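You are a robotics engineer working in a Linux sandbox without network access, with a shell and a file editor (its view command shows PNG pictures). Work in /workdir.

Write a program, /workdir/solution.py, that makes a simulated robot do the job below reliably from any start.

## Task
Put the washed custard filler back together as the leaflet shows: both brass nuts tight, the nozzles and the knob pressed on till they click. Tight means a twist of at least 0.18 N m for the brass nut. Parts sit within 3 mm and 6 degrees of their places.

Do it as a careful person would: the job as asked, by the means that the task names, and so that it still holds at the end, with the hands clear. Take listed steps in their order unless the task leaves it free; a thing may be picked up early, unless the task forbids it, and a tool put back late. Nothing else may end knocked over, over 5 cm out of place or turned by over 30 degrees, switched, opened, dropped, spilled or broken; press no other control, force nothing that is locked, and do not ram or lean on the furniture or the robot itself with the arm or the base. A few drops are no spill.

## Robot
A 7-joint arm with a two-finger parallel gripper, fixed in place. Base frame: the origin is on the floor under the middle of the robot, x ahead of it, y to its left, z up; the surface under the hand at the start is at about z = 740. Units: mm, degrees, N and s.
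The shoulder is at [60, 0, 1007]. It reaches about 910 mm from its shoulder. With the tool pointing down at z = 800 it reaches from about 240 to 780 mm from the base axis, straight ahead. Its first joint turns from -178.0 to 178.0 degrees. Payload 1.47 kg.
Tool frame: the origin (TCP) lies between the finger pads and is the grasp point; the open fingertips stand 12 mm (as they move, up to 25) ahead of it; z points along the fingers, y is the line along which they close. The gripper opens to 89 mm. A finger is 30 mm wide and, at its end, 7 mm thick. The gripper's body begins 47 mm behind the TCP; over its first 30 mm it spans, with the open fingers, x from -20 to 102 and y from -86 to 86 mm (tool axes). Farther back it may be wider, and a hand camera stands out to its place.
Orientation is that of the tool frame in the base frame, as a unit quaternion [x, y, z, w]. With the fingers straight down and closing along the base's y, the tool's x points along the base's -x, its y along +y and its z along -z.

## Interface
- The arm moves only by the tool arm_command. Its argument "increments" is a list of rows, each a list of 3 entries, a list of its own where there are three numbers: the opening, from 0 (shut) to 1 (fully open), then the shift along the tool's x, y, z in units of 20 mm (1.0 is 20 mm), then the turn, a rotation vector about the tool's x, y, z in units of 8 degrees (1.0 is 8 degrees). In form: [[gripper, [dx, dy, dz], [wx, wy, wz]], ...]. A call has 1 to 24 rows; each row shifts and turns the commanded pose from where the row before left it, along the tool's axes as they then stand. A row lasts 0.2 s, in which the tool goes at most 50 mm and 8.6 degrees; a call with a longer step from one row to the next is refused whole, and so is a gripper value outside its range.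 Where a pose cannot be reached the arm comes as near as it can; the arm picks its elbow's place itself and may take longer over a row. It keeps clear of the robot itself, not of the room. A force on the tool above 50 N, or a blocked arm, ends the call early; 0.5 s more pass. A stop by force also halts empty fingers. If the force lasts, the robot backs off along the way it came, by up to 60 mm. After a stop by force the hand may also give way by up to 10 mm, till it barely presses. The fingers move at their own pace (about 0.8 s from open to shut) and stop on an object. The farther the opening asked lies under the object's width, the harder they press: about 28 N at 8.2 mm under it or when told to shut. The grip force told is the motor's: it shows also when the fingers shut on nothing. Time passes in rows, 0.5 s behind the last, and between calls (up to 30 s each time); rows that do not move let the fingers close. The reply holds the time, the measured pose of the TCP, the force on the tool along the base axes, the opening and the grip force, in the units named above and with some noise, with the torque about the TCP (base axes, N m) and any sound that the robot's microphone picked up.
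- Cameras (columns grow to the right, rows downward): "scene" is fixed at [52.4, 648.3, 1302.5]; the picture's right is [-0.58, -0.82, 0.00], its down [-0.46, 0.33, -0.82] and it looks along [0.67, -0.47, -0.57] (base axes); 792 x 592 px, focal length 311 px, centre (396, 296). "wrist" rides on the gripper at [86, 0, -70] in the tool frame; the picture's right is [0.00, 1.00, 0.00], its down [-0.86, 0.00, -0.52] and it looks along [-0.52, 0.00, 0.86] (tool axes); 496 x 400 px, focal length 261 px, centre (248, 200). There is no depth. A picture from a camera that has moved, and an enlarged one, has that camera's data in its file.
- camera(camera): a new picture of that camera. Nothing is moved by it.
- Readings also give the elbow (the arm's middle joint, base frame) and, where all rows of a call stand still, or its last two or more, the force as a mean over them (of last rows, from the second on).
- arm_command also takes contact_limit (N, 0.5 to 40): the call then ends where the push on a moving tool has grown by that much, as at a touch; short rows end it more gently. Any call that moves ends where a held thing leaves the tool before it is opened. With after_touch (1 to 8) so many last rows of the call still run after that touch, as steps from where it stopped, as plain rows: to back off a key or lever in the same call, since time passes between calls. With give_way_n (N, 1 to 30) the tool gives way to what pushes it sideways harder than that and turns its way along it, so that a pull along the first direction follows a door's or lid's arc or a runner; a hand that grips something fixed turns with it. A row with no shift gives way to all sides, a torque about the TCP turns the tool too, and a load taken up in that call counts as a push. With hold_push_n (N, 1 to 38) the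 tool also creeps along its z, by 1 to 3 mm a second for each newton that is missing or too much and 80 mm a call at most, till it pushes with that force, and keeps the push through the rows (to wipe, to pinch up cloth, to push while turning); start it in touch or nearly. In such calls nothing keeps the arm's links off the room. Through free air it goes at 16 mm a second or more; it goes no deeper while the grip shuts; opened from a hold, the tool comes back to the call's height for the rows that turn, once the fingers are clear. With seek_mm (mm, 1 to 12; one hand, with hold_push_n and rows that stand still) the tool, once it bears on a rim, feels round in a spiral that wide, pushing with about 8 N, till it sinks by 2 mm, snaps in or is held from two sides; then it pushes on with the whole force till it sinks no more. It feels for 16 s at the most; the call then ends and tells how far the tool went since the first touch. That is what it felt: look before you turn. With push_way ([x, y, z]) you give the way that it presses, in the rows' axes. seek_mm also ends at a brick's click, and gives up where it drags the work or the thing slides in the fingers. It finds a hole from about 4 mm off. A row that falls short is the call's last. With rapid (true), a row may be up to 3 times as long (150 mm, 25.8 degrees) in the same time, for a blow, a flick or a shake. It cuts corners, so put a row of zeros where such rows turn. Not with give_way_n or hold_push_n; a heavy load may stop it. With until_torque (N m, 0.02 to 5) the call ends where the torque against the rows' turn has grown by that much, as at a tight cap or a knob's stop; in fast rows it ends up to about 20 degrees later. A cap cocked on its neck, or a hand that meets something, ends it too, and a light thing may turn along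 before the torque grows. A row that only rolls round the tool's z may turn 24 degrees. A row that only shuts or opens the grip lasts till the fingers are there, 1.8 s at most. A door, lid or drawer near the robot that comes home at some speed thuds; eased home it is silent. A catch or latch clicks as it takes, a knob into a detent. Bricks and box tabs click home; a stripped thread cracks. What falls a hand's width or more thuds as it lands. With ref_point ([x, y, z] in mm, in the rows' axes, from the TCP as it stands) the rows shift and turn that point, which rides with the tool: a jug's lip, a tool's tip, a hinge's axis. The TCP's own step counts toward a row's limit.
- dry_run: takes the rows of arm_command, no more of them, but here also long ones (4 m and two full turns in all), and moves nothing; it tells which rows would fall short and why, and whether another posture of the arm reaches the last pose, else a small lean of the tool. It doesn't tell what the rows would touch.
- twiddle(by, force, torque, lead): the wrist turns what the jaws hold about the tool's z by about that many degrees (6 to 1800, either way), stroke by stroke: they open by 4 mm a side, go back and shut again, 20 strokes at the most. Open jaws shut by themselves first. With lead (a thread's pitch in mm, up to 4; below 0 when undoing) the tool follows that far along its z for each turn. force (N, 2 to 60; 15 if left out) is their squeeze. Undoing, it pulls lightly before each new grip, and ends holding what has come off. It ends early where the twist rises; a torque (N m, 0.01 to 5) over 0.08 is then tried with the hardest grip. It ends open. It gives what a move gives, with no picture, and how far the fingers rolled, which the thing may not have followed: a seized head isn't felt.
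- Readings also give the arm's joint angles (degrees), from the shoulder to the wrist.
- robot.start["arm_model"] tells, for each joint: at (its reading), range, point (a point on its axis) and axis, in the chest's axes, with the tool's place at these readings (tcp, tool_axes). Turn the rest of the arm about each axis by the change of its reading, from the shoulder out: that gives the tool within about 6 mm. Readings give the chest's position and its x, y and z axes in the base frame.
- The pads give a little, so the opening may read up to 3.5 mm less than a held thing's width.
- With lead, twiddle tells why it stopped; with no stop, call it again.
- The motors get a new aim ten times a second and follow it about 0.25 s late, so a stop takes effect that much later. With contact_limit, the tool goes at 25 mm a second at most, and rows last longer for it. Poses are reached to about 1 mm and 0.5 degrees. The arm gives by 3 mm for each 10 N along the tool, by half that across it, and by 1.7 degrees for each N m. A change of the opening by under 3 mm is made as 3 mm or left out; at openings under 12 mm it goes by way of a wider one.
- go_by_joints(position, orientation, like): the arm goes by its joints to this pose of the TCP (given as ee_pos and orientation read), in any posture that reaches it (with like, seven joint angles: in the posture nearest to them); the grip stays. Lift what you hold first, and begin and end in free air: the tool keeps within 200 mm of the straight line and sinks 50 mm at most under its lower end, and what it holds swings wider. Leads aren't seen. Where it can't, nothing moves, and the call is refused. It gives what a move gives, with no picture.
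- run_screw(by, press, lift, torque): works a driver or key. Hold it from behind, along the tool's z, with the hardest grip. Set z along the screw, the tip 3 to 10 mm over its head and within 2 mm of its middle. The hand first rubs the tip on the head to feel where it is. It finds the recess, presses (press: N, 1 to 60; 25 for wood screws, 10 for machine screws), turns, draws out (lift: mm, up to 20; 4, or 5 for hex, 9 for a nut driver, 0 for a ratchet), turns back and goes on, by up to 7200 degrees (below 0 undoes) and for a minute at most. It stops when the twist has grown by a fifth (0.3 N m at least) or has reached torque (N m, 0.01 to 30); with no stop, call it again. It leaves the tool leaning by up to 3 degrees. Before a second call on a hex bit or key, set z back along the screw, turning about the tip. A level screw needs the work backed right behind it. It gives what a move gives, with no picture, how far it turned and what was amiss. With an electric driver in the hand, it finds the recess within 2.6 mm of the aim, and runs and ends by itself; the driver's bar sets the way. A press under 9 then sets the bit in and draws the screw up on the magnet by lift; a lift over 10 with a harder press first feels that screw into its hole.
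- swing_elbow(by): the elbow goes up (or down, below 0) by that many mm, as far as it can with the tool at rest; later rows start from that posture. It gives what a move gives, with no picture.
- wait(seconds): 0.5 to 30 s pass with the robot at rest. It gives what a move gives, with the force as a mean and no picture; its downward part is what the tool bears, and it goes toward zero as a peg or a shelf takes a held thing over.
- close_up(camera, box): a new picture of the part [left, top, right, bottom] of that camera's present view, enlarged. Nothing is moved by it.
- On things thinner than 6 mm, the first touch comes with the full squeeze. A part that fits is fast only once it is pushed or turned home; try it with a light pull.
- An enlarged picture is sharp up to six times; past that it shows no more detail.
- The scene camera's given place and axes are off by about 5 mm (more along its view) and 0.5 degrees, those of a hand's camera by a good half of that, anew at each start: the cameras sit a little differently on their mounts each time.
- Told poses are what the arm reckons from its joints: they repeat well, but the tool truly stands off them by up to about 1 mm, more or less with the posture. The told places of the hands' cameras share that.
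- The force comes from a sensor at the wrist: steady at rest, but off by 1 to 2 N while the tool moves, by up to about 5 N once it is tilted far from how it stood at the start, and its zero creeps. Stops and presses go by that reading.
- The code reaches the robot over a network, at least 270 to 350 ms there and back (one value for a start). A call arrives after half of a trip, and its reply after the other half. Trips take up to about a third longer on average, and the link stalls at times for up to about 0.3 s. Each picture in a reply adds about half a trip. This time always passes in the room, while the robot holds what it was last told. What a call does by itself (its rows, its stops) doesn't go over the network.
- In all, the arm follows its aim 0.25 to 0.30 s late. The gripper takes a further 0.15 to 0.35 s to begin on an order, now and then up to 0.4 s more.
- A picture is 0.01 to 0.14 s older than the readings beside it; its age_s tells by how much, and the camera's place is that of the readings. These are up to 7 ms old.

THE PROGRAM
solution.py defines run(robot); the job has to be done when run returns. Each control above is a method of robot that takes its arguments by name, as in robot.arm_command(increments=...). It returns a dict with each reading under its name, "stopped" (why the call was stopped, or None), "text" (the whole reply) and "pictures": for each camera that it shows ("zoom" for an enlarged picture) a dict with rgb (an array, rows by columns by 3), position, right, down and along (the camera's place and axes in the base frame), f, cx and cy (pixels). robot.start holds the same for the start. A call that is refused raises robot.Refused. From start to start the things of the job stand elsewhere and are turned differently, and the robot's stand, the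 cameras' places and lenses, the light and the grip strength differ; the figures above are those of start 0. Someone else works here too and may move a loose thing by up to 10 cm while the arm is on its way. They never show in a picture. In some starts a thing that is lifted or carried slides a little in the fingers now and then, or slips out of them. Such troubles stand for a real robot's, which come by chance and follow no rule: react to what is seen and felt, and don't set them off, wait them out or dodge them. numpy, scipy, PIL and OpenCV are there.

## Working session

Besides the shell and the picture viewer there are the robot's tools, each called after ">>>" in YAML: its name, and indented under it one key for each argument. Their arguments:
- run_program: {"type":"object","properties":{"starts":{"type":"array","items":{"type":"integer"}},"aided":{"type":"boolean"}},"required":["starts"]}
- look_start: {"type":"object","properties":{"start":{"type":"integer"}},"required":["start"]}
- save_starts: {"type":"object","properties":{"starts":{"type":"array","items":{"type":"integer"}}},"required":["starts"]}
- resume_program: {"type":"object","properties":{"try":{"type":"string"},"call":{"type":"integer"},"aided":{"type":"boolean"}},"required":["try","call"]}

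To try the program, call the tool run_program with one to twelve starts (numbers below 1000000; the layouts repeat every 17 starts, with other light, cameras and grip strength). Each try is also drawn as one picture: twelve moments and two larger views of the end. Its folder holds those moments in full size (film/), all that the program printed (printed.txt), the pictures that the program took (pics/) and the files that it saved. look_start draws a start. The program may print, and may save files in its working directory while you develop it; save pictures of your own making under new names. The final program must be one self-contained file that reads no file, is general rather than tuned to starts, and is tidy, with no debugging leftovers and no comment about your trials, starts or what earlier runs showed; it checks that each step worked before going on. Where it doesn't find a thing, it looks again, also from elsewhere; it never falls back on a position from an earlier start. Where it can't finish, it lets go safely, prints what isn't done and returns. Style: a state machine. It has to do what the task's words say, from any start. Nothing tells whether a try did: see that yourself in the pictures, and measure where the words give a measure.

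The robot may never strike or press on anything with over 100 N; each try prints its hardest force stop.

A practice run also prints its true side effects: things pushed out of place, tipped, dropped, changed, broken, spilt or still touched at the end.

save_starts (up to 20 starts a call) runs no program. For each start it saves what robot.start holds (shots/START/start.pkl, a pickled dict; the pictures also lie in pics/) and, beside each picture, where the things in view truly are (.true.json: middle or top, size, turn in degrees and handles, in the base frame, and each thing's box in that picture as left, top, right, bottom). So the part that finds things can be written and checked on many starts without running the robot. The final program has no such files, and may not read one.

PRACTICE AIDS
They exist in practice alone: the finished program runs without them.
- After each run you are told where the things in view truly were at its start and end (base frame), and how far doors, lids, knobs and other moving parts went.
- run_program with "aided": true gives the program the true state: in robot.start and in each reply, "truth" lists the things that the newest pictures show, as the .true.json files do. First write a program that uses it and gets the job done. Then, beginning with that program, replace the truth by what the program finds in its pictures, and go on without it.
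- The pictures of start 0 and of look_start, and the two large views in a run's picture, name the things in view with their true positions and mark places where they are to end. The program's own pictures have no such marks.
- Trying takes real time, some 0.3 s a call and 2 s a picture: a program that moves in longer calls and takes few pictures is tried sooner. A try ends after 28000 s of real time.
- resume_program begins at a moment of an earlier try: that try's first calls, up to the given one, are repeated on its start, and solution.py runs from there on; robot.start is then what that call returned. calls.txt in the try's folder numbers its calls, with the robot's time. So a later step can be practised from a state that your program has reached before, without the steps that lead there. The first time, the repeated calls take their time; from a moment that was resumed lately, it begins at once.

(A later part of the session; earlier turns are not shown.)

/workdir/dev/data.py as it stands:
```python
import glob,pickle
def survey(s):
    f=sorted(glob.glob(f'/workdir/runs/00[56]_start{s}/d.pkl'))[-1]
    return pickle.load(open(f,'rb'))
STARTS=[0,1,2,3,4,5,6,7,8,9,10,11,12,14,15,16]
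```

```bash
cd /workdir && cat src/60_world.py src/70_arm.py src/80_plan.py
```

```text
# ---------------------------------------------------------------- what is known of the room

LYING = (8, 8, 0.25, 0.2, 0.2, 8)
LEANING = (8, 8, 6, 8, 8, 8)
SETTLED = (0.7, 0.7, 0.3, 0.1, 0.1, 0.3)
FIRM_HOLD = (1, 0.5, 0.3, 0.5, 0.7, 1)
LOOSE_HOLD = (3, 0.7, 3, 1, 5, 3)
PLATES = (WEAR_PLATE, GASKET, COVER)


class Thing:
    def __init__(self, kind, pose, score=0.0):
        self.kind, self.pose, self.score = kind, pose, score
        self.mounted = False

    @property
    def body(self):
        return self.kind.shape, self.pose

    @property
    def skin(self):
        return carry(self.pose, self.kind.shape.skin)

    @property
    def middle(self):
        return carry(self.pose, self.kind.shape.middle)


def gap(body, others, enough=30.0):
    """The least distance between a body and some others, if it is less than `enough`."""
    shape, pose = body
    for other, other_pose in others:
        into_other = inverse(other_pose) @ pose
        for a, b, relative in ((shape, other, into_other), (other, shape, inverse(into_other))):
            middle = carry(relative, a.middle)
            if length(middle - np.clip(middle, b.low, b.high)) > a.radius + max(enough, 0):
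                break
            points = carry(relative, a.skin)
            points = points[length(points - np.clip(points, b.low, b.high)) <= max(enough, 0)]
            if len(points):
                enough = min(enough, b.distance(points).min())
    return enough


def nearest_views(views, point, count=2):
    return sorted(views, key=lambda v: length(v.eye - point) + 500 * (not v.sees(point[None])[0]))[:count]


def face_spigots(views, pose):
    """The housing's pose or its half turn: whichever has the spigots where something stands out."""
    def contrast(pose):
        points = carry(pose, [[(x + dx, y, 14) for x in (-30, 30) for y in (-34, -37, -40)] for dx in (-12, 0, 12)])
        tones = [sample(view.tone, view.project(points))[:, view.sees(points[1])] for view in views]
        return sum(np.minimum(length(t[1] - t[0]), length(t[1] - t[2])).sum() for t in tones)
    return max(pose, pose @ turn(z=180), key=contrast)


def sighting(views, kind, fit, score):
    return Thing(kind, face_spigots(views, fit.pose) if kind is HOUSING else fit.pose, score + fit.score)


def likeliest(things, least):
    return max((thing for thing in things if thing.score > least), key=lambda thing: thing.score, default=None)


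def best_fit(*fits):
    """The first of the fits, unless a later one is clearly better."""
    best = fits[0]
    for fit in fits[1:]:
        best = fit if fit.score > best.score + 0.05 * (best is fits[0]) else best
    return best


class World:
    def __init__(self, views):
        pose = Mosaic(views, np.eye(4), (1100, 1100), 8).search(TABLE_TOP)[0][1]
        pose = pose if pose[:3, 1] @ pose[:3, 3] > 0 else pose @ turn(z=180)
        self.table = Fit(views, TABLE_TOP.shape, pose, (8, 8, 0.1, 0.01, 0.01, 1), reach=14).pose
        hits = Mosaic(views, self.table, (500, 275)).search(LEAFLET, yaws=range(-6, 7))
        self.leaflet = LEAFLET_BOARD, hits[0][1]
        self.things, self.supports, self.floor = [], [], TABLE
        self.random = np.random.default_rng(0)

    def all(self, kind):
        return [thing for thing in self.things if thing.kind is kind]

    def add(self, thing):
        self.things += [thing] if thing else []

    def missing(self, kinds):
        return [kind for kind in kinds for _ in range(kind.count - len(self.all(kind)))]

    def bodies(self, *but):
        return [thing.body for thing in self.things if thing not in but]

    def obstacles(self, *but):
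        return [self.leaflet, (WALL, self.table), *self.bodies(*but)]

    def tall(self):
        return [self.leaflet] + [t.body for t in self.things if t.kind in (BASE, HOPPER)]

    def move(self, thing, pose):
        """Set a thing's pose; what is mounted on the base goes along with it."""
        for rider in self.things:
            if rider.mounted and thing.kind is BASE:
                rider.pose = pose @ inverse(thing.pose) @ rider.pose
        thing.pose = pose

    def mosaic(self, views):
        return Mosaic(views, self.table, (560, 300), blockers=self.tall())

    def spot(self, mosaic, kind):
        """The best match for a kind of thing where no known thing lies, if it is a good one."""
        taken = self.obstacles()
        hits = mosaic.search(kind, self.floor + 12 * (kind in PLATES), taken)
        found = []
        for score, pose in hits:
            if score > hits[0][0] - 0.12 and gap((kind.shape, pose), taken) > -8:
                views = nearest_views(mosaic.views, carry(pose, kind.shape.middle))
                fit = Fit(views, kind.shape, pose, LEANING if kind in PLATES else LYING, 6, self.tall())
                found.append(sighting(views, kind, fit, score))
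        return likeliest(found, 0.87)

    def settled(self, kind, pose, height, tilt):
        """The pose laid level on the table, if it is within this height and tilt of that."""
        level = shift(*carry(pose, kind.shape.middle)[:2], self.floor) @ kind.levelled(pose)
        near = bottom(kind.shape, pose) < self.floor + height and angle_between(level[2, :3], pose[2, :3]) < tilt
        return level if near or kind is BASE else pose

    def room(self, shape, others):
        """Points at which the middle of a thing could come to rest: on the table or on other things."""
        axes = [np.arange(low, high, 5 + shape.radius / 10) for low, high in ((-500, 500), (-275, 275), (2, 290))]
        points = carry(self.table, np.stack(np.meshgrid(*axes), axis=-1).reshape(-1, 3))
        distance = points[:, 2] - self.floor
        for other, pose in others + self.supports:
            local = carry(inverse(pose), points)
            near = np.all((local > other.low - shape.radius) & (local < other.high + shape.radius), axis=1)
            distance[near] = np.minimum(distance[near], other.distance(local[near]))
        points = points[(distance > 0) & (distance < 8 + 0.75 * shape.radius)]
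        return points[LEAFLET_BOARD.distance(carry(inverse(self.leaflet[1]), points)) > 0]

    def hunt(self, views, kind):
        """Matches for a kind of thing that may lie anywhere and anyhow; good ones score about 2 or more."""
        shape, found = kind.shape, []
        things = [thing for thing in self.things if kind is not BASE or not (thing.kind is BASE or thing.mounted)]
        others, firm = [t.body for t in things], [t.body for t in things if t.mounted or t.kind in (BASE, kind)]
        swarm = Swarm(views, kind, self.floor, [self.leaflet, *others], self.random)
        for score, pose in swarm.search(self.room(shape, others)):
            pose = kind.face_up(pose)
            guesses = [(self.settled(kind, pose, 12, 100), LYING)] + [(pose, LEANING)] * (kind is not BASE)
            fits = [Fit(views, shape, guess, spread, 5, others) for guess, spread in guesses]
            fits = [fit for fit in fits if fit.score > 0.25
                    and min(bottom(shape, fit.pose) - self.floor, gap((shape, fit.pose), firm)) > -6]
            if fits:
                found.append(sighting(views, kind, likeliest(fits, 0), 2 * score))
        return found

    def vacancies(self, thing):
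        """Places on the table where a thing might be set down: where it is, and the roomiest ones near by."""
        x, y = np.meshgrid(np.arange(-440, 441, 20), np.arange(-220, 221, 20))
        places = carry(self.table, np.stack([x, y, 0 * x], axis=-1))[..., :2]
        bodies = self.obstacles(thing) + self.supports
        clutter = cKDTree(np.vstack([carry(pose, shape.skin)[:, :2] for shape, pose in bodies]))
        outline = spaced(carry(thing.kind.levelled(thing.pose), thing.kind.shape.skin), 40)
        rooms = [clutter.query(places[..., None, :] + carry(turn(z=yaw), outline)[:, :2])[0].min(axis=-1)
                 for yaw in range(0, 360, 30)]
        merit = np.minimum(np.percentile(rooms, 80, axis=0), 45) - 0.03 * length(places - thing.middle[:2])
        merit -= 100 * (np.abs(length(places - SHOULDER[:2]) - 500) > 170)
        inward = unit((SHOULDER - thing.middle)[:2])
        near = [thing.middle[:2] + step * inward for step in (0, 40, 80)] * (bottom(*thing.body) < self.floor + 10)
        return [np.append(place, self.floor) for place in (*near, *places[peaks(merit, 6, 3)])]

# ---------------------------------------------------------------- the arm

def stretch(tool):
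    """How far the wrist is from the shoulder at a tool pose."""
    axis = tool[:3, 2]
    flange = tool[:3, 3] - 247 * axis - SHOULDER
    return length(flange - 76 * unit(flange - axis * (flange @ axis)))


def within_reach(tool):
    """The pose drawn in toward the robot as far as the arm's length asks."""
    inward = unit((SHOULDER - tool[:3, 3]) * (1, 1, 0))
    for _ in range(4):
        tool = shift(*inward * max(0, stretch(tool) - LONGEST_STRETCH)) @ tool
    return tool


def rows_needed(a, b, stride=44.0):
    step = inverse(a) @ b
    return max(length(step[:3, 3]) / stride, length(rotvec(step)) / 7.4)


def subdivide(pose_at, stride=44.0):
    """Poses along a curve over 0..1, close enough together for the arm's rows."""
    count = max(1, int(np.ceil(rows_needed(pose_at(0), pose_at(1), stride))))
    while True:
        poses = [pose_at(i / count) for i in range(count + 1)]
        if all(rows_needed(a, b, stride) <= 1.001 for a, b in zip(poses, poses[1:])):
            return poses[1:]
        count += 1


def straight(a, b, stride=44.0):
    return subdivide(lambda share: blend(a, b, share), stride)


class Arm:
    """The robot. `pose` is the tool's measured pose and `aim` the commanded one, from which the rows count."""

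    def __init__(self, robot):
        self.robot, self.correction, self.opening = robot, np.eye(4), FULL_OPENING
        self.clicks = 0
        self.read(robot.start)
        self.lens = View(robot.start["pictures"]["wrist"])
        self.mounts = [inverse(self.pose) @ self.lens.told]
        self.lens.pose = self.mounts[0]

    def read(self, reply):
        self.pose = self.aim = shift(*reply["ee_pos"])
        self.pose[:3, :3] = Rotation.from_quat(reply["orientation"]).as_matrix()
        self.width, self.stopped, self.text = reply["gripper_width"], reply["stopped"], reply["text"]
        self.force = np.array(reply.get("mean force", reply["contact_force"]), float)
        self.clicks += any(sound in self.text.partition("heard:")[2].split("\n")[0] for sound in ("snap", "click"))
        self.joints = np.array(reply["joint angles"], float)
        return not self.stopped and "out of reach" not in self.text

    def rows(self, poses):
        steps = [inverse(a) @ b for a, b in zip([self.aim, *poses], poses)]
        return [[self.opening / FULL_OPENING, *np.round([step[:3, 3] / 20, rotvec(step) / 8], 5).tolist()]
                for step in steps]

    def can_follow(self, poses):
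        return "fall short" not in self.robot.dry_run(increments=self.rows(poses[::-len(poses) // 24][::-1]))["text"]

    def unwind(self, pose):
        """Go to a pose close by and bring the elbow back in line with the tool, in steps that keep the tool steady."""
        bearing, *_, roll = to_polar(pose)
        place, orientation = pose[:3, 3].tolist(), Rotation.from_matrix(pose[:3, :3]).as_quat().tolist()
        for joints in np.linspace(self.joints, [bearing, 0, 0, 100, 0, 70, -roll], 4)[1:]:
            self.read(self.robot.go_by_joints(position=place, orientation=orientation, like=joints.tolist()))

    def follow(self, poses, **options):
        """Go through the poses, one to a row. False if something stopped the arm."""
        for first in range(0, len(poses), 24):
            ends = poses[first:first + 24]
            if not self.read(self.robot.arm_command(increments=self.rows(ends), **options)):
                return False
            if "hold_push_n" not in options and rows_needed(ends[-1], self.pose, 10) < 0.3:
                self.aim = blend(ends[-1], self.pose, 0.2)
        return True

    def line(self, goal, stride=25.0, **options):
        return self.follow(straight(self.aim, goal, stride), **options)

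    def stand(self, rows=2, **options):
        return self.follow([self.aim] * rows, **options)

    def open(self, opening):
        self.opening = float(np.clip(opening, 0, FULL_OPENING))
        return self.stand(3)

    def look(self, points=None, margin=15.0):
        """A picture from the hand, enlarged to show the points with a margin (mm) round them."""
        picture = None
        if points is not None:
            local = carry(inverse(self.pose), points)
            pixels = self.lens.project(local).clip(0, self.lens.size)
            border = margin * self.lens.focal / max(self.lens.depth(local).mean(), 50)
            share = max(np.max((np.ptp(pixels, axis=0) + 2 * border) / self.lens.size), 1 / 5)
            if share < 0.9:
                half = share * self.lens.size / 2
                middle = np.clip((pixels.min(axis=0) + pixels.max(axis=0)) / 2, half + 1, self.lens.size - half - 1)
                box = np.append(middle - half, middle + half).tolist()
                picture = self.robot.close_up(camera="wrist", box=box)["pictures"]["zoom"]
        picture = picture or self.robot.camera(camera="wrist")["pictures"]["wrist"]
        view = View(picture, self.correction)
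        self.mounts.append(inverse(self.pose) @ view.told)
        self.lens.pose = blend(self.lens.pose, self.mounts[-1], 1 / (len(self.mounts) - 1))
        self.pose = view.told @ inverse(self.lens.pose)
        view.screens = fingers(self.pose, self.width)
        return view


# ---------------------------------------------------------------- planning

NO_PLAN = np.inf, None, None


def lowest(tool, opening, load=None):
    """The height of the lowest point of the hand and what it holds. The hand's body is given 6 mm more room."""
    bodies = fingers(tool, opening) + knuckles(tool, opening) + ([(load[0], tool @ load[1])] if load else [])
    return min(bottom(PALM, tool) - 6, *[carry(pose, shape.skin)[:, 2].min() for shape, pose in bodies])


def clearance(tool, opening, obstacles, enough=30.0, load=None):
    """The room (mm) round the hand and what it holds."""
    depth = lowest(tool, opening, load) - TABLE
    room = gap((PALM, tool), obstacles, (enough if depth > 0 else min(depth, enough)) + 6) - 6
    for body in fingers(tool, opening) + knuckles(tool, opening) + ([(load[0], tool @ load[1])] if load else []):
        room = gap(body, obstacles, room)
    return room


def awkwardness(tool):
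    """What a tool pose costs the arm: by its stretch, its roll and its lean."""
    _, radius, _, lean_x, lean_y, roll = to_polar(tool)
    if stretch(tool) > LONGEST_STRETCH or radius < 200 or np.hypot(lean_x, lean_y) > 65:
        return np.inf
    return (max(0, stretch(tool) - 605) / 10 + (roll / 130) ** 2 + max(0, abs(roll) - 150) / 20
            + abs(lean_x) / 60 + max(0, lean_y) / 40)


def tightness(tools, opening, obstacles, least=0.8):
    """What the nearness of other things costs on a way in."""
    room = 10.0
    for tool in tools:
        room = clearance(tool, opening, obstacles, room)
        if room < least:
            return np.inf
    return 6 / max(room, 0.5) - 0.6


def raised(tool, height):
    return within_reach(shift(z=height) @ tool)


def in_the_clear(tool, opening, obstacles, load=None):
    """The pose raised until there is ample room round the hand."""
    while tool[2, 3] < TABLE + 400 and clearance(tool, opening, obstacles, 50, load) < 50:
        tool = raised(tool, 20)
    return tool


def way_in(tool):
    """The poses by which the hand comes to a grip: over it, just before it, and at it."""
    before = tool @ shift(z=-25)
    return [raised(before, 55), before, tool]


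def cheapest(plans):
    return min(plans, key=lambda plan: plan[0], default=NO_PLAN)


def plan_put(world, thing, grip, goals, limit=np.inf):
    """The cheapest of the goals at which a thing in this grip can be let go, as (cost, grip, goal)."""
    for cost, goal in sorted(((awkwardness(goal @ grip.tool), goal) for goal in goals), key=lambda put: put[0]):
        if cost >= limit:
            break
        tool = goal @ grip.tool
        tools = [raised(tool, 2), raised(goal @ shift(z=30) @ grip.tool, 5), *way_in(tool)[:2]]
        squeeze = tightness(tools, grip.opening, world.obstacles(thing), grip.least_room)
        if squeeze < np.inf:
            return cost + squeeze / 4, grip, goal
    return NO_PLAN


def usable_grips(world, thing, holds):
    """The grips by which a thing can be taken from where it lies, as (cost, grip) with the cheapest first."""
    picks = [(grip.cost + awkwardness(thing.pose @ grip.tool), grip) for grip in holds]
    picks = [(cost + tightness(way_in(thing.pose @ grip.tool)[::-1], grip.opening, world.obstacles(thing)), grip)
             for cost, grip in picks if cost < np.inf]
    return sorted((pick for pick in picks if pick[0] < np.inf), key=lambda pick: pick[0])


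def plan_transfer(world, thing, picks, goals):
    """The cheapest of the picks that serves to bring a thing to one of the goals, as (cost, grip, goal)."""
    best = NO_PLAN
    for cost, grip in picks:
        if cost < best[0]:
            more, _, goal = plan_put(world, thing, grip, goals, best[0] - cost)
            best = cheapest([best, (cost + more, grip, goal)])
    return best


def plan_direct(world, thing, picks, goals):
    return plan_transfer(world, thing, [(cost, grip) for cost, grip in picks if grip.carries], goals)


def plan_detour(world, thing, picks, goals):
    """A transfer to a place on the table from which the thing can go on to one of the goals, if any are given."""
    kind, lying, plans = thing.kind, thing.pose, []
    level = kind.levelled(lying)
    for place in world.vacancies(thing):
        for yaw in range(0, 360, 30):
            thing.pose = shift(*place) @ turn(z=yaw) @ level
            if gap(thing.body, world.obstacles(thing) + world.supports) > 12:
                cost, grip, rest = plan_transfer(world, thing, picks, [thing.pose])
                if goals and cost < cheapest(plans)[0]:
                    cost += plan_direct(world, thing, usable_grips(world, thing, kind.grips), goals)[0]
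                plans.append((cost + length(rotvec(thing.pose @ inverse(lying))) / 300, grip, rest))
        thing.pose = lying
        if cheapest(plans)[0] < np.inf:
            return cheapest(plans)
    return NO_PLAN


def plan_righting(world, thing, picks):
    """A transfer that turns a tumbled thing as near to upright as the hand can, and ends just above the table."""
    kind, shape, options = thing.kind, thing.kind.shape, []
    tools = [turn(*lean) @ turn(x=180) for lean in lattice(60, 10)]
    ups = np.array([tool[2, :3] for tool in tools])
    hand_depths = functools.cache(lambda opening: np.array([lowest(tool, opening) for tool in tools]))
    for cost, grip in picks:
        tilts = np.degrees(np.arccos(np.clip(ups @ grip.hold[:3, :3] @ kind.ups.T, -1, 1).max(axis=1)))
        falls = np.maximum((ups @ carry(grip.hold, shape.skin).T).min(axis=1) - hand_depths(grip.opening) + 4, 0)
        costs = cost + (tilts / 20) ** 2 + falls / 3
        best = costs.argmin()
        options.append((costs[best], grip, shift(z=falls[best]) @ grounded(shape, tools[best] @ grip.hold)))
    places, obstacles = world.vacancies(thing), world.obstacles(thing) + world.supports
    for cost, grip, pose in sorted(options, key=lambda option: option[0])[:12]:
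        for place in places:
            rests = [shift(*place) @ turn(z=yaw) @ pose for yaw in range(0, 360, 30)]
            rests = [rest for rest in rests if gap((shape, rest), obstacles) > 20]
            rest = plan_put(world, thing, grip.shut(grip.hold), rests)[2]
            if rest is not None:
                return cost, grip, rest
    return NO_PLAN


def plan_pick(world, thing, goals, failed):
    """Plans for taking a thing up, as (cost, grip, where it goes): straight to a goal, by a detour, or to right it."""
    picks = usable_grips(world, thing, [grip for grip in thing.kind.grips if grip not in failed])
    yield plan_direct(world, thing, picks, goals)
    yield plan_detour(world, thing, picks, goals)
    for cost, grip in usable_grips(world, thing, [grip for grip in thing.kind.pinches if grip not in failed]):
        if clearance(thing.pose @ grip.tool, grip.opening - 3, [thing.body]) > 0:
            picks.append((cost, grip))
    yield plan_righting(world, thing, picks)


def plan_route(arm, goal, obstacles, load=None):
    """Poses that take the hand up, round the robot's axis and down to a goal. A load is carried as low as it can be."""
    start, end = to_polar(arm.aim), to_polar(goal)
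    start[5] = wrap(start[5] + arm.joints[6]) - arm.joints[6]
    stages = [start, np.append(start[:3] + 0.3 * (end - start)[:3], end[3:]), end] if load else [start, end]
    opening = max(arm.width, arm.opening)
    ends = [(tool, clearance(tool, opening, obstacles, 28, load)) for tool in (arm.pose, goal)]
    floor = min(TABLE + 25, *[lowest(tool, opening, load) for tool, _ in ends]) - 3

    def lack(tool, wanted):
        wanted = min(wanted, *[room - 3 + 0.25 * length((tool - at)[:3, 3]) for at, room in ends])
        return max(wanted - clearance(tool, opening, obstacles, wanted, load), floor - lowest(tool, opening, load))

    def leg(a, b):
        return subdivide(lambda share: within_reach(from_polar(a + share * (b - a)))) if np.abs(a - b).max() > 0.1 else []

    def sunk(tool):
        while tool[2, 3] > min(start[2], end[2]) + 6 and lack(shift(z=-10) @ tool, 15) < 1:
            tool = shift(z=-10) @ tool
        return tool[2, 3]

    routes = []
    for rise, radius in ((0, 900), (25, 900), (50, 900), (90, 900), (40, 480), (140, 900), (130, 480), (260, 420)):
        vias = [np.array([p[0], min(p[1], radius), max(start[2], end[2]) + rise, *p[3:]]) for p in stages]
        up, *across, down = [leg(a, b) for a, b in zip([start, *vias], [*vias, end])]
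        across = sum(across, [])
        worst = max([0] + [lack(tool, 25) for tool in up + across + down])
        routes.append((worst + len(routes), up, across, down))
        if cheapest(routes)[0] < len(routes):
            break
    _, up, across, down = cheapest(routes)
    if not load or len(across) < 2:
        return up + across + down
    heights = np.array([start[2], *map(sunk, across[:-1]), end[2]])
    heights = np.minimum(np.maximum.accumulate(heights), np.maximum.accumulate(heights[::-1])[::-1])
    return stairs([shift(z=height - tool[2, 3]) @ tool for height, tool in zip(heights, [arm.aim, *across[:-1], goal])])


def stairs(tools):
    """Poses that join the given ones, climbing before going on and going on before coming down."""
    poses = []
    for a, b in zip(tools, tools[1:]):
        climb = b[2, 3] - a[2, 3]
        corners = [shift(z=climb - 10) @ a] if climb > 15 else [shift(z=-climb - 10) @ b] if climb < -15 else []
        for near, far in zip([a, *corners], [*corners, b]):
            poses += straight(near, far, 47)
    return poses
```

```bash
cd /workdir && cat build.py ed.py && cat dev/t_replay.py && cat dev/env.py && ls dev runs | head -120
```

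```text
import glob,sys
head='"""Puts the custard filler back together, in the order of its leaflet."""\n'
src=head+''.join(open(f).read() for f in sorted(glob.glob('/workdir/src/*.py')))
args=dict(a.split('=',1) for a in sys.argv[1:] if '=' in a)
if 'final' not in sys.argv:
    D={'live':True}
    if 'until' in args: D['until']=int(args['until'])
    if 'resume' in args:
        r,c=args['resume'].split(':'); D['resume']=sorted(glob.glob(f'/workdir/runs/{r}*/s/{c}*.pkl'))[0]; print(D['resume'])
    if 'noscrew' in sys.argv: D['noscrew']=True
    if 'code' in args: D['code']=open(args['code']).read()
    src+=f'\n\nDEV = {D!r}\n'+open('/workdir/dev/hook.py').read()
open('/workdir/solution.py','w').write(src)
compile(src,'solution.py','exec')
def sub(f,a,b,n=1):
    import glob
    p=glob.glob(f'/workdir/src/{f}*')[0] if f[0].isdigit() else '/workdir/'+f
    s=open(p).read()
    assert s.count(a)>=1, ('missing',f,a[:80])
    assert n==0 or s.count(a)==n, ('count',s.count(a),f,a[:80])
    open(p,'w').write(s.replace(a,b))
def between(f,a,b,new):
    import glob
    p=glob.glob(f'/workdir/src/{f}*')[0] if f[0].isdigit() else '/workdir/'+f
    s=open(p).read(); i=s.index(a); j=s.index(b,i+1) if b else len(s)
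    open(p,'w').write(s[:i]+new+s[j:])
"""Replays the survey part (sweep, calibrate, take_stock, choose) on recorded views."""
exec(open('/workdir/dev/env.py').read())
import re
for r in sys.argv[1:]:
    d=rundir(r); s=int(d.split('start')[1]); ns=sorted(int(f.split('/')[-1][:-4]) for f in glob.glob(d+'/v/*.pkl'))
    class R:
        class Refused(Exception): pass
        start=pickle.load(open(f'/workdir/shots/{s%17}/start.pkl','rb'))
    job=Job(R()); it=iter(ns)
    job.travel=lambda g,**k: None
    def look(*a):
        v=load_view(d,next(it)); v.pose=v.told@job.arm.correction; return v
    job.arm.look=look
    st=job.sweep; t=time.time()
    while st.__name__ not in('approach','recover'): st=job.advance(st)
    print(r,st.__name__,round(time.time()-t),[(t.kind.name[-6:],t.middle.round().astype(int).tolist()) for t in job.world.things])
import glob,pickle,json,sys,time
sys.path.insert(0,'/workdir')
for f in sorted(glob.glob('/workdir/src/*.py')): exec(compile(open(f).read(),f,'exec'))
DEV={}
exec(compile(open('/workdir/dev/hook.py').read(),'hook','exec'))
from PIL import Image
from tile import tile
np.set_printoptions(precision=2,suppress=True,linewidth=200)
exec(open('/workdir/dev/data.py').read())
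def mkview(d,corr=np.eye(4)): return View(d,corr,fingers(d['pose'],d['w']) if 'pose' in d else ())
def draw(view,shape,pose,sc=2,others=(),gamma=0.7,im=None):
    if im is None: im=cv2.resize((255*(view.rgb/255)**gamma).astype('u1'),None,fx=sc,fy=sc,interpolation=cv2.INTER_CUBIC)
    else: im=np.array(im)
    t=Trace(view,shape,pose,others)
    if len(t.edges):
        t.scan(pose,1); g,w=t.match(pose,0.4)
        for p,k in zip(t.pixels,w): cv2.circle(im,tuple(np.round(((p+.5)*sc-.5)*16).astype(int).tolist()),14,(0,255,0) if k>0.4 else (255,0,255),-1,cv2.LINE_AA,4)
    return Image.fromarray(im)
def rundir(r): return sorted(glob.glob(f'/workdir/runs/{r}*'))[0]
def job_at(r,c): return load_job(sorted(glob.glob(f'{rundir(r)}/s/{c}*.pkl'))[0])
def world_of(s):
    d=_U(open(f'/workdir/dev/w/{s}.pkl','rb')).load(); W=World.__new__(World)
    W.table,W.leaflet,W.floor=d['table'],(LEAFLET_BOARD,d['leaflet']),TABLE
    W.random=np.random.default_rng(0); W.things=[Thing(*t) for t in d['things']]; W.supports=[(SUPPORT,t.pose) for t in W.things if t.kind in PLATES]
    return W
def birdseye(views,W,h=752,cell=1.25,half=(560,300)):
    x,y=np.meshgrid(np.arange(-half[0],half[0],cell),np.arange(half[1],-half[1],-cell)); P=carry(W.table,np.stack([x,y,0*x],-1)); P[...,2]=h
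    tot=0;ws=1e-9
    for v in views:
        px=v.project(P); w=(sample(v.open_area(),px)>0.99)*((v.eye[2]-h)/length(P-v.eye))**60+0.
        tot=tot+w[...,None]*sample(v.rgb,px); ws=ws+w
    ws=ws-1e-9+1e-300
    im=(255*(tot/ws[...,None]/255)**0.7).astype('u1').copy()
    for t in W.things:
        p=carry(inverse(W.table)@t.pose,t.kind.shape.skin); c=np.stack([(p[:,0]+half[0])/cell,(half[1]-p[:,1])/cell],1)
        cv2.polylines(im,[cv2.convexHull(c.astype(np.int32))],True,(0,255,0),1)
    r=carry(inverse(W.table),SHOULDER); cv2.putText(im,f'robot {r[0]:.0f} {r[1]:.0f}',(5,15),0,0.5,(255,255,0))
    return Image.fromarray(im)
dev:
C0.pkl
arm0.py
data.py
drops.py
env.py
fill.py
hook.py
hunt_new.py
lib0.py
meas.py
meas2.py
rect.py
src_012
src_015
src_018
t_fake.py
t_hunt2.py
t_hv.py
t_mc.py
t_plan.py
t_replay.py
t_right.py
t_right2.py
t_search.py
t_survey.py
t_tight.py
w

runs:
002_start0
003_start0
004_start0
005_start0
005_start4
005_start8
005_start9
006_start1
006_start10
006_start11
006_start12
006_start14
006_start15
006_start16
006_start2
006_start3
006_start5
006_start6
006_start7
007_start0
008_start0
009_start0
010_start0
011_start1
011_start11
011_start15
011_start6
012_start13
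012_start19
012_start25
012_start32
013_start23
013_start25
013_start26
013_start32
014_start23
014_start25
014_start26
014_start32
015_start23
015_start25
015_start26
015_start32
016_start21
016_start24
016_start28
016_start29
017_start24
018_start24
019_start41
020_start26
020_start40
020_start42
020_start50
```

```bash
cd /workdir && cp -r src dev/src_020 && cat lg.py && python3 lg.py 020_start26 1 '(align|insert|release|verify)' | cut -c1-260 | tail -40
```

```text
# lg.py run steps(comma/-range) [states regex] : print log sections
import sys,glob,re
d=sorted(glob.glob(f'/workdir/runs/{sys.argv[1]}*'))[0]
steps=set()
for x in sys.argv[2].split(','):
    a=list(map(int,x.split('-'))); steps|=set(range(a[0],a[-1]+1))
pat=sys.argv[3] if len(sys.argv)>3 else '.'
heads='-h' in sys.argv
on=False
for l in open(d+'/log.txt'):
    m=re.match(r'== (\w+) step (\d+)',l)
    if m: on=int(m[2]) in steps and re.match(pat,m[1])
    if on and (m or not heads):
        l=l.rstrip().replace('arm_command','A').replace("the force on the tool changed by as much as was asked; the commanded pose now lies on the row's line, as far along as the tool got",'touch').replace('hold-vs-nominal','H').replace("'contact_limit'",'cl').replace('stopped in row','row')
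        l=re.sub(r' (real|cpu) \d+| t[\d.]+| J7 \S+| ::$','',l); l=re.sub(r'\[ +','[',l); l=re.sub(r' +',' ',l).replace(', ',' ')
        print(l[:420])
== align step 1 drip tray call 141 H [-0.55 0.3 0.42] [-0.16 0.29 -0.2 ] to-seat [0.18 -0.16 23.66] [0.11 0.1 0.01]
 fit TRAY v[142] score 0.72 n140 at [409.48 295.02 783.94] moved [0.06 -0.07 -0.1 ] [0.09 -0.2 -0.1 ]
 fit TRAY v[142] score 0.71 n166 at [408.62 293.5 785.83] moved [-0.8 -1.59 1.79] [0.61 -0.13 -0.64]
 fit BASE v[143] score 0.49 n168 at [458.76 340.34 808.85] moved [0.68 0.55 0.06] [-0. -0.02 -0.25]
 fit BASE v[143] score 0.50 n168 at [459.02 340.32 808.83] moved [0.94 0.53 0.03] [-0.01 -0.03 -0.49]
 #144 A[3] {cl: 12} p[390.4 277.8 792.8] F[0.2 0.2 -0.7] T[-0.02 0.04 0.01] w2.8 g22.3
== insert step 1 drip tray call 144 H [-0.53 0.39 0.62] [0.05 0.36 -0.1 ] to-seat [0.09 -0.43 9.47] [-0.18 0.1 -0.25]
 #145 A[3] {cl: 6} p[391.1 277.7 785.6] F[-0.6 -0.2 2.5] T[0.1 -0.08 0.04] w3.6 g22.6 :: row 3: touch
== release step 1 drip tray call 145 H [-0.53 0.39 0.62] [0.05 0.36 -0.1 ] to-seat [-0.43 -1.15 2.53] [-0.75 -0.02 -0.35]
 #146 A[3] p[391.0 277.7 784.7] F[0.04 0.16 0.07] T[-0.03 0.01 0.01] w20.0 g0.1
 #147 A[4] p[391.5 277.8 864.8] F[0.1 0.2 -0.6] T[-0.02 0.02 0.0] w20.0 g0.1
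== verify step 1 drip tray call 147
 fit TRAY v[148] score 0.81 n228 at [410.92 295.76 760.15] moved [1.43 0.2 -0.12] [-0.03 -0.01 -0.42]
 fit TRAY v[148] score 0.78 n191 at [410.74 293. 768.59] moved [1.25 -2.56 8.31] [-1.29 -3.74 0.03]
```

```bash
cd /workdir && cat dev/hook.py && cat dev/t_fake.py
```

```text
# ================================================================ DEV HOOKS (not part of the final program)
import pickle as _pk, os as _os, time as _time, sys as _sys, re as _re, traceback as _tb, io as _io
from PIL import Image as _Im
np.set_printoptions(precision=2, suppress=True, linewidth=200)
cv2.setNumThreads(1)
_LOG = open('log.txt', 'w', buffering=1) if DEV.get('live') else None
_S = dict(calls=0, pic=0, state='', clock=0, job=None)
import builtins as _bi
def log(*a):
    _bi.print(*a, file=_LOG)
def pstr(P):
    return f"{P[:3,3]} {rotvec(P)}"
class _Spy:
    def __init__(s, r): s._r = r; s.start = r.start; s.Refused = r.Refused
    def __getattr__(s, name):
        f = getattr(s._r, name)
        def g(**kw):
            r = f(**kw); _S['calls'] += 1
            opts = {k: (np.round(v, 2).tolist()) for k, v in kw.items() if k not in ('increments', 'camera', 'box')}
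            if 'clock' in r:
                _S['clock'] = r['clock']
                known = ('clock', 'ee_pos', 'orientation', 'contact_force', 'mean force', 'torque', 'gripper_width', 'grasp_force', 'joint angles', 'elbow', 'chest', 'joints allow')
                extra = ' | '.join(l for l in r['text'].splitlines() if l.strip() and not l.startswith(known))
                log(f"   #{_S['calls']} t{r['clock']} {name}[{len(kw.get('increments', []))}] {opts or ''} p{r['ee_pos']} F{r.get('mean force', r['contact_force'])} T{r['torque']} w{r['gripper_width']} g{r['grasp_force']} J7 {','.join(str(round(x)) for x in r['joint angles'] + r['elbow'])} :: {extra}")
            elif name == 'dry_run':
                if 'fall short' in r['text'] or _S['calls'] < 5: log('   dry', r['text'])
            elif 'truth' in r: _S['truth'] = r['truth']
            return r
        return g
_look = Arm.look
def _look2(self, *a, **k):
    v = _look(self, *a, **k); v.n = _S['calls']
    _os.makedirs('v', exist_ok=True)
    _pk.dump(dict(rgb=v.rgb.astype('u1'), position=v.told[:3, 3], right=v.told[:3, 0], down=v.told[:3, 1], along=v.told[:3, 2], f=v.focal, cx=v.centre[0] + .5, cy=v.centre[1] + .5, pose=self.pose, w=self.width, corr=self.correction), open(f'v/{v.n}.pkl', 'wb'))
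    return v
_KINDS = {k: v for k, v in list(globals().items()) if isinstance(v, Kind)}
_fit = Fit.__init__
_FITS = []
def _fit2(self, views, shape, guess, *a, **k):
    _fit(self, views, shape, guess, *a, **k)
    if _S['state'] in ('sweep', 'take_stock') or shape is TABLE_TOP.shape: return
    name = ([n for n, v in _KINDS.items() if v.shape is shape] + ['?'])[0]
    n = [getattr(v, 'n', -1) for v in views]
    log(f"      fit {name} v{n} score {self.score:.2f} n{sum(len(t.edges) for t in self.traces)} at {carry(self.pose, shape.middle)} moved {carry(self.pose, shape.middle) - carry(guess, shape.middle)} {rotvec(self.pose @ inverse(guess))}")
    for t in self.traces:
        _FITS.append(dict(n=getattr(t.view, 'n', -1), name=name, state=_S['state'], pose=self.pose, guess=guess, score=self.score, px=t.view.project(carry(self.pose, t.edges[:, 0])).astype('f4'), w=t.match(self.pose, 0.4)[1].astype('f2')))
_GLOBAL = {}
for _k, _v in list(globals().items()):
    if isinstance(_v, Shape): _GLOBAL[_k] = _v
    if isinstance(_v, Kind): _GLOBAL[_k] = _v; _GLOBAL[_k + '.shape'] = _v.shape
for _i, _v in enumerate(STEPS): _GLOBAL[f'step{_i}'] = _v
_IDS = {id(v): k for k, v in _GLOBAL.items()}
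class _P(_pk.Pickler):
    def persistent_id(s, o):
        if isinstance(o, _Spy): return 'robot'
        if isinstance(o, View) and hasattr(o, 'n'): return ('view', getattr(o, 'dir', _os.getcwd()), o.n, o.pose.tolist())
        return _IDS.get(id(o))
def load_view(d, n):
    p = _pk.load(open(f'{d}/v/{n}.pkl', 'rb')); v = View(p, p['corr'], fingers(p['pose'], p['w'])); v.n, v.dir, v.tool = n, d, p['pose']
    return v
class _U(_pk.Unpickler):
    robot = None
    def persistent_load(s, k):
        if k == 'robot': return s.robot
        if isinstance(k, tuple):
            v = load_view(k[1], k[2]); v.pose = np.array(k[3]); return v
        return _GLOBAL[k]
    def find_class(s, m, n):
        return globals()[n] if n in ('Job', 'Arm', 'World', 'Thing', 'Grip', 'View', 'Step') else super().find_class(m, n)
def _save(job, name):
    import types
    m = types.ModuleType('solmod'); _sys.modules['solmod'] = m
    for c in (Job, Arm, World, Thing, Grip, View, Step): c.__module__ = 'solmod'; setattr(m, c.__name__, c)
    _os.makedirs('s', exist_ok=True)
    _P(open(f"s/{_S['calls']}_{name}.pkl", 'wb')).dump(job)
    _pk.dump(_FITS, open('fits.pkl', 'wb'))
def load_job(path, robot=None):
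    u = _U(open(path, 'rb')); u.robot = robot
    return u.load()
def run(robot):
    Arm.look = _look2; Fit.__init__ = _fit2
    global print
    _print = globals().get('print', _bi.print)
    def print(*a): _print(*a); log('!!', *a)
    robot = _Spy(robot); t0 = _time.time()
    if DEV.get('resume'):
        job = load_job(DEV['resume'], robot); base = _os.path.basename(DEV['resume'])[:-4].split('_', 1)
        _S['calls'] = int(base[0]); state = getattr(job, base[1])
        if 'ee_pos' in robot.start: job.arm.read(robot.start)
    else:
        job = Job(robot); state = job.sweep
    if DEV.get('noscrew'):
        def screw(self):
            self.let_go(); self.withdraw(); return self.next_step
        Job.screw = screw
    if DEV.get('code'):
        env = dict(globals(), job=job, arm=job.arm, robot=robot, state=state); exec(DEV['code'], env); state = env['state']
    try:
        while state:
            _S['state'] = name = state.__name__
            _save(job, name)
            done = len(STEPS) - len(job.steps)
            if name == 'choose' and done >= DEV.get('until', 99): break
            extra = ''
            if job.hold is not None and job.steps:
                try: extra = f"hold-vs-nominal {pstr(job.hold @ job.grip.tool)} to-seat {pstr(inverse(job.host.pose @ job.seat) @ job.arm.pose @ job.hold)}"
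                except Exception: pass
            log(f"== {name} step {done} {job.steps[0].kind.name if job.steps else ''} call {_S['calls']} t{_S['clock']} real {_time.time() - t0:.0f} cpu {_time.process_time():.0f} {extra}")
            state = job.advance(state) if hasattr(job, 'advance') else state()
            if name == 'take_stock':
                for t in job.world.things: log('   ', t.kind.name, round(t.score, 2), t.middle, round(heading(t.pose[:3, 0])), round(angle_between(t.pose[:3, 2], UP)))
                log('    correction', pstr(job.arm.correction))
    except Exception:
        log(_tb.format_exc()); print(_tb.format_exc()[-600:])
    _save(job, 'end')
    print('left', len(job.steps), 't', _S['clock'], 'real', round(_time.time() - t0), 'cpu', round(_time.process_time()))
"""Logic test: kinematic fake robot, oracle vision, random troubles.  t_fake.py LAYOUT SEED TROUBLE"""
exec(open('/workdir/dev/env.py').read())
import traceback
cv2.setNumThreads(1)
def trial(L,seed,trouble,verbose=False):
    rng=np.random.default_rng(seed); W=world_of(L); TW=world_of(L); true=TW.things
    S=dict(held=None,hold=None,calls=0,pics=0,notes=[],state='')
    class R:
        class Refused(Exception): pass
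        start=pickle.load(open(f'/workdir/shots/{L}/start.pkl','rb'))
        def reply(s,stop=None,text=''):
            S['calls']+=1
            return dict(ee_pos=s.pose[:3,3].tolist(),orientation=Rotation.from_matrix(s.pose[:3,:3]).as_quat().tolist(),gripper_width=s.w,stopped=stop,text=text,contact_force=[0,0,0],**{'joint angles':[0]*6+[-s.roll]})
        def drop(s):
            t=S['held']; S['held']=None; tumble(t,t.middle,40)
        def arm_command(s,increments,contact_limit=None,hold_push_n=None,**k):
            assert 1<=len(increments)<=24
            for g,d,w in increments:
                assert 0<=g<=1 and length(np.array(d))*20<=50 and (length(np.array(w))*8<=8.6 or (abs(w[0])+abs(w[1])+length(np.array(d))<1e-9 and abs(w[2])*8<=24)),(g,d,w)
                new=s.pose@shift(*np.array(d)*20)@turn(*np.array(w)*8)
                if S['held'] is not None and contact_limit and job.engaged(new@S['hold']) and job.off_seat(new@S['hold'])[0]<min(job.step.firm,job.off_seat(s.pose@S['hold'])[0]):
                    ax=(job.host.pose@job.seat)[:3,2]; s.pose=shift(*ax*(job.step.firm-job.off_seat(new@S['hold'])[0]))@new; S['held'].pose=s.pose@S['hold']
                    return s.reply('touch')
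                s.pose=new; s.roll+=wrap(to_polar(new)[5]-s.roll)
                if abs(s.roll)>178: note('roll %.0f'%s.roll)
                if stretch(new)>645: note('stretch')
                want=g*FULL_OPENING
                if S['held'] is not None:
                    S['held'].pose=s.pose@S['hold']
                    if want>s.w: S['held']=None; s.w=want
                    elif S['state'] in('lift','carry') and rng.random()<trouble*0.02:
                        note('DROP'); s.drop(); s.w=0; return s.reply('the held thing left the tool')
                elif want<1 and s.w>1 and job.grip and S['state']!='press_down':
                    t=min(TW.all(job.thing.kind),key=lambda t:length(t.middle-job.thing.middle))
                    if length(t.middle-job.thing.middle)<5: S['held']=t; S['hold']=job.grip.hold.copy(); s.w=job.grip.width-0.5
                    else: s.w=0
                else: s.w=want
                if job.thing and S['state']!='press_down':
                    me=S['held'] or min(TW.all(job.thing.kind),key=lambda t:length(t.middle-job.thing.middle))
                    c=clearance(s.pose,s.w,TW.obstacles(me),3,(me.kind.shape,S['hold']) if S['held'] is not None and S['state'] in('carry','find_base') else None)
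                    if c<-0.5: note('bump %.0f'%c)
            text=''
            if hold_push_n and hold_push_n>=10 and job.step.kind in(KNOB,NOZZLE):
                text='heard: snap\n'
                if S['held'] is not None: s.pose=job.tool_for(0); S['held'].pose=s.pose@S['hold']
            return s.reply(None,text)
        def twiddle(s,**k):
            t=min(TW.all(NUT),key=lambda t:length(t.middle-s.pose[:3,3])); t.pose=job.host.pose@job.seat
            return s.reply('the twist at the wrist rose to the torque asked for')
        def wait(s,**k): return s.reply()
        def dry_run(s,increments):
            assert 1<=len(increments)<=24
            return dict(text='would fall short' if rng.random()<0.03 else '')
        def go_by_joints(s,position,orientation,like):
            s.pose=shift(*position); s.pose[:3,:3]=Rotation.from_quat(orientation).as_matrix(); s.roll=-like[6]
            if S['held'] is not None: S['held'].pose=s.pose@S['hold']
            return s.reply()
    def note(m):
        m=f"{job.step.kind.name[-6:]}/{S['state']}:{m}"
        if not S['notes'] or S['notes'][-1].split(' ')[:-1]!=m.split(' ')[:-1] or ' ' not in m: S['notes'].append(m)
    def tumble(t,at,r):
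        old=t.pose
        for i in range(400):
            a=rng.uniform(0,6.3); d=rng.uniform(0.2,1)*(r+i/2)
            t.pose=shift(at[0]+d*np.cos(a),at[1]+d*np.sin(a),TABLE)@turn(z=rng.uniform(0,360))@t.kind.rests[rng.integers(len(t.kind.rests))]
            if gap(t.body,TW.obstacles(t)+TW.supports)>10 and (np.abs(carry(inverse(TW.table),t.middle)[:2])<(470,250)).all() and length(t.middle[:2])<800: return
        t.pose=old
    r=R(); job=Job(r); r.pose=job.arm.pose.copy(); r.w=88.9; r.roll=-job.arm.joints[6]; job.world=W
    def look(*a):
        S['pics']+=1; v=copy.copy(job.arm.lens); v.pose=r.pose@v.pose; v.screens=[]; return v
    job.arm.look=look
    def fit(self,views,shape,guess,spread,reach=5,*a):
        self.pose,self.score,self.traces=guess,0.1,[1]
        for t in true:
            if t.kind.shape is shape:
                sp=t.kind.spins if t.kind.period else [turn(z=heading((inverse(t.pose)@guess)[:3,0]))]
                p=min((t.pose@x for x in sp),key=lambda p:length(rotvec(inverse(p)@guess)))
                if length(carry(p,shape.skin)-carry(guess,shape.skin)).max()<2*reach: self.pose,self.score=p,0.7
    Fit.__init__=fit
    def find(w,views,kind):
        for t in TW.all(kind):
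            if all(length(t.middle-k.middle)>8 for k in w.all(kind)) and any(v.sees(t.middle[None])[0] for v in views): return Thing(kind,t.pose.copy(),2)
    World.mosaic=lambda w,v:v; World.spot=find; World.hunt=lambda w,v,k:[t for t in [find(w,v,k)] if t]
    state=job.choose; out=[]
    globals()['print']=lambda *a: S['notes'].append('<'+' '.join(map(str,a))+'>')
    t0=time.process_time()
    try:
        while state:
            S['state']=state.__name__
            if S['state'] in('approach','pick') and rng.random()<trouble*0.15 and not job.engaged(job.thing.pose):
                t=min(TW.all(job.thing.kind),key=lambda t:length(t.middle-job.thing.middle)); tumble(t,t.middle,100); note('MOVE')
            state=job.advance(state)
    except Exception: S['notes'].append(traceback.format_exc())
    del globals()['print']
    return f"L{L} seed {seed} left {len(job.steps)} calls {S['calls']} pics {S['pics']} cpu {time.process_time()-t0:.0f} :: "+'; '.join(n for n in S['notes'] if verbose or not re.search('MOVE|DROP|not where it was|slipped out|assembled|left the tool',n))
import re
if __name__=='__main__':
    from multiprocessing import Pool
    Ls=eval(sys.argv[1]); seeds=eval(sys.argv[2])
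    with Pool(2) as p:
        for o in p.starmap(trial,[(L,s,float(sys.argv[3]),'-v' in sys.argv) for L in Ls for s in seeds],1): print(o)
```

```bash
cd /workdir && for r in $(ls runs | grep -E '^0(11|12|13|14|15|16|19|20)'); do echo "## $r"; python3 lg.py $r 1 '(insert|release)' 2>/dev/null| grep -v 'w20\|w19' | sed -e 's/drip tray call//; s/ H .* to-seat/ to-seat/' | cut -c1-200; done
```

```text
## 011_start1
## 011_start11
## 011_start15
## 011_start6
## 012_start13
## 012_start19
## 012_start25
## 012_start32
## 013_start23
## 013_start25
## 013_start26
## 013_start32
## 014_start23
## 014_start25
## 014_start26
## 014_start32
## 015_start23
== insert step 1  67 to-seat [-0.05 -0.32 9.69] [-0.05 0.08 -0.08]
 #68 A[3] {cl: 6} p[538.6 341.3 784.0] F[0.1 -0.5 0.6] T[0.07 0.0 0.02] w2.8 g24.7 :: row 3: touch
== release step 1  68 to-seat [0.36 0.05 1.89] [-0.05 0.08 -0.08]
## 015_start25
== insert step 1  69 to-seat [-0.66 -0.42 10.25] [0.09 -0.15 -0.06]
 #70 A[3] {cl: 6} p[468.8 421.5 784.7] F[0.2 0.6 0.3] T[-0.05 -0.02 0.0] w2.9 g20.8 :: row 3: touch
== release step 1  70 to-seat [0.23 0.16 1.31] [0.2 -0.11 -0.06]
## 015_start26
== insert step 1  70 to-seat [0.13 0.21 9.89] [0.23 0.03 0.33]
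 #71 A[3] {cl: 6} p[388.6 278.1 784.1] F[0.5 0.0 0.2] T[-0.03 -0.01 0.01] w2.8 g21.9 :: row 3: touch
== release step 1  71 to-seat [0.45 -0.49 1.11] [0.18 0.14 0.33]
## 015_start32
== insert step 1  68 to-seat [0.21 0.07 9.67] [-0.09 -0.26 -0.04]
 #69 A[3] {cl: 6} p[341.1 234.5 792.0] F[0.2 -0.4 0.3] T[0.02 0.07 0.04] w2.7 g19.3 :: row 2: touch
 #70 A[3] {cl: 6} p[341.4 234.7 791.6] F[-0.1 0.0 0.3] T[0.04 0.01 0.01] w2.7 g19.2 :: row 3: touch
 #71 A[6] {'hold_push_n': 9 'push_way': [0.0 0.0 1.0] 'seek_mm': 2} p[342.5 232.4 786.0] F[-0.72 -1.22 6.17] T[-0.03 0.08 0.01] w2.7 g19.3 :: the tool went since the first touch: [0.8 -2.2 -5.2] | row
== release step 1  71 to-seat [2.54 0.01 2.47] [0.1 -0.43 0.07]
## 016_start21
## 016_start24
## 016_start28
## 016_start29
## 019_start41
## 020_start26
== insert step 1  144 to-seat [0.09 -0.43 9.47] [-0.18 0.1 -0.25]
 #145 A[3] {cl: 6} p[391.1 277.7 785.6] F[-0.6 -0.2 2.5] T[0.1 -0.08 0.04] w3.6 g22.6 :: row 3: touch
== release step 1  145 to-seat [-0.43 -1.15 2.53] [-0.75 -0.02 -0.35]
## 020_start40
== insert step 1  89 to-seat [-0.2 0.6 9.67] [0.08 0.04 -0.12]
 #90 A[3] {cl: 6} p[538.9 341.1 789.6] F[0.4 -0.4 -0.6] T[0.02 0.01 0.0] w2.9 g25.4 :: row 3: touch
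 #91 A[3] {cl: 6} p[539.1 340.7 783.9] F[-0.4 -0.5 3.4] T[0.11 0.13 0.01] w2.9 g24.5
== release step 1  91 to-seat [0.35 0.43 1.3 ] [-0.22 0.16 -0.12]
## 020_start42
== insert step 1  173 to-seat [-0.38 -0.05 9.82] [-0.15 0.12 0.35]
 #174 A[3] {cl: 6} p[465.0 424.9 788.7] F[-0.1 0.0 -0.4] T[0.02 -0.03 -0.01] w3.0 g24.9 :: row 3: touch
 #175 A[2] {cl: 6} p[465.6 424.2 789.2] F[-0.1 -0.2 -0.4] T[0.04 -0.03 0.0] w3.0 g25.1 :: row 2: touch
 #176 A[6] {'hold_push_n': 9 'push_way': [0.01 0.0 1.0] 'seek_mm': 2} p[465.2 424.9 783.5] F[0.6 -0.46 7.39] T[-0.06 -0.02 0.32] w3.3 g24.8 :: the tool went since the first touch: [-0.3 0.5 -4.3]
== release step 1  176 to-seat [0.27 1.05 -0.31] [0.06 -2.59 -1.15]
## 020_start50
== insert step 1  126 to-seat [-0.24 -0.09 10.42] [-0.24 0.18 0.04]
 #127 A[3] {cl: 6} p[273.5 317.6 789.9] F[-0.3 0.0 -0.4] T[-0.01 -0.03 0.01] w2.9 g25.1 :: row 3: touch
 #128 A[3] {cl: 6} p[273.7 318.6 787.7] F[-0.8 0.3 -0.3] T[-0.05 -0.1 0.0] w2.9 g25.2 :: row 3: touch
 #129 A[2] {cl: 6} p[273.6 318.4 787.3] F[-0.3 0.1 0.5] T[-0.08 -0.08 -0.01] w2.9 g24.8 :: row 2: touch
 #130 A[6] {'hold_push_n': 9 'push_way': [0.01 -0.0 1.0] 'seek_mm': 2} p[273.4 318.6 783.6] F[-0.26 -0.08 7.69] T[-0.11 -0.1 0.03] w2.9 g24.7 :: the tool went since the first touch: [-0.3 -0.6 -3.2] |
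== release step 1  130 to-seat [1.29 -0.32 0.54] [0.3 -3.05 -0.95]
```

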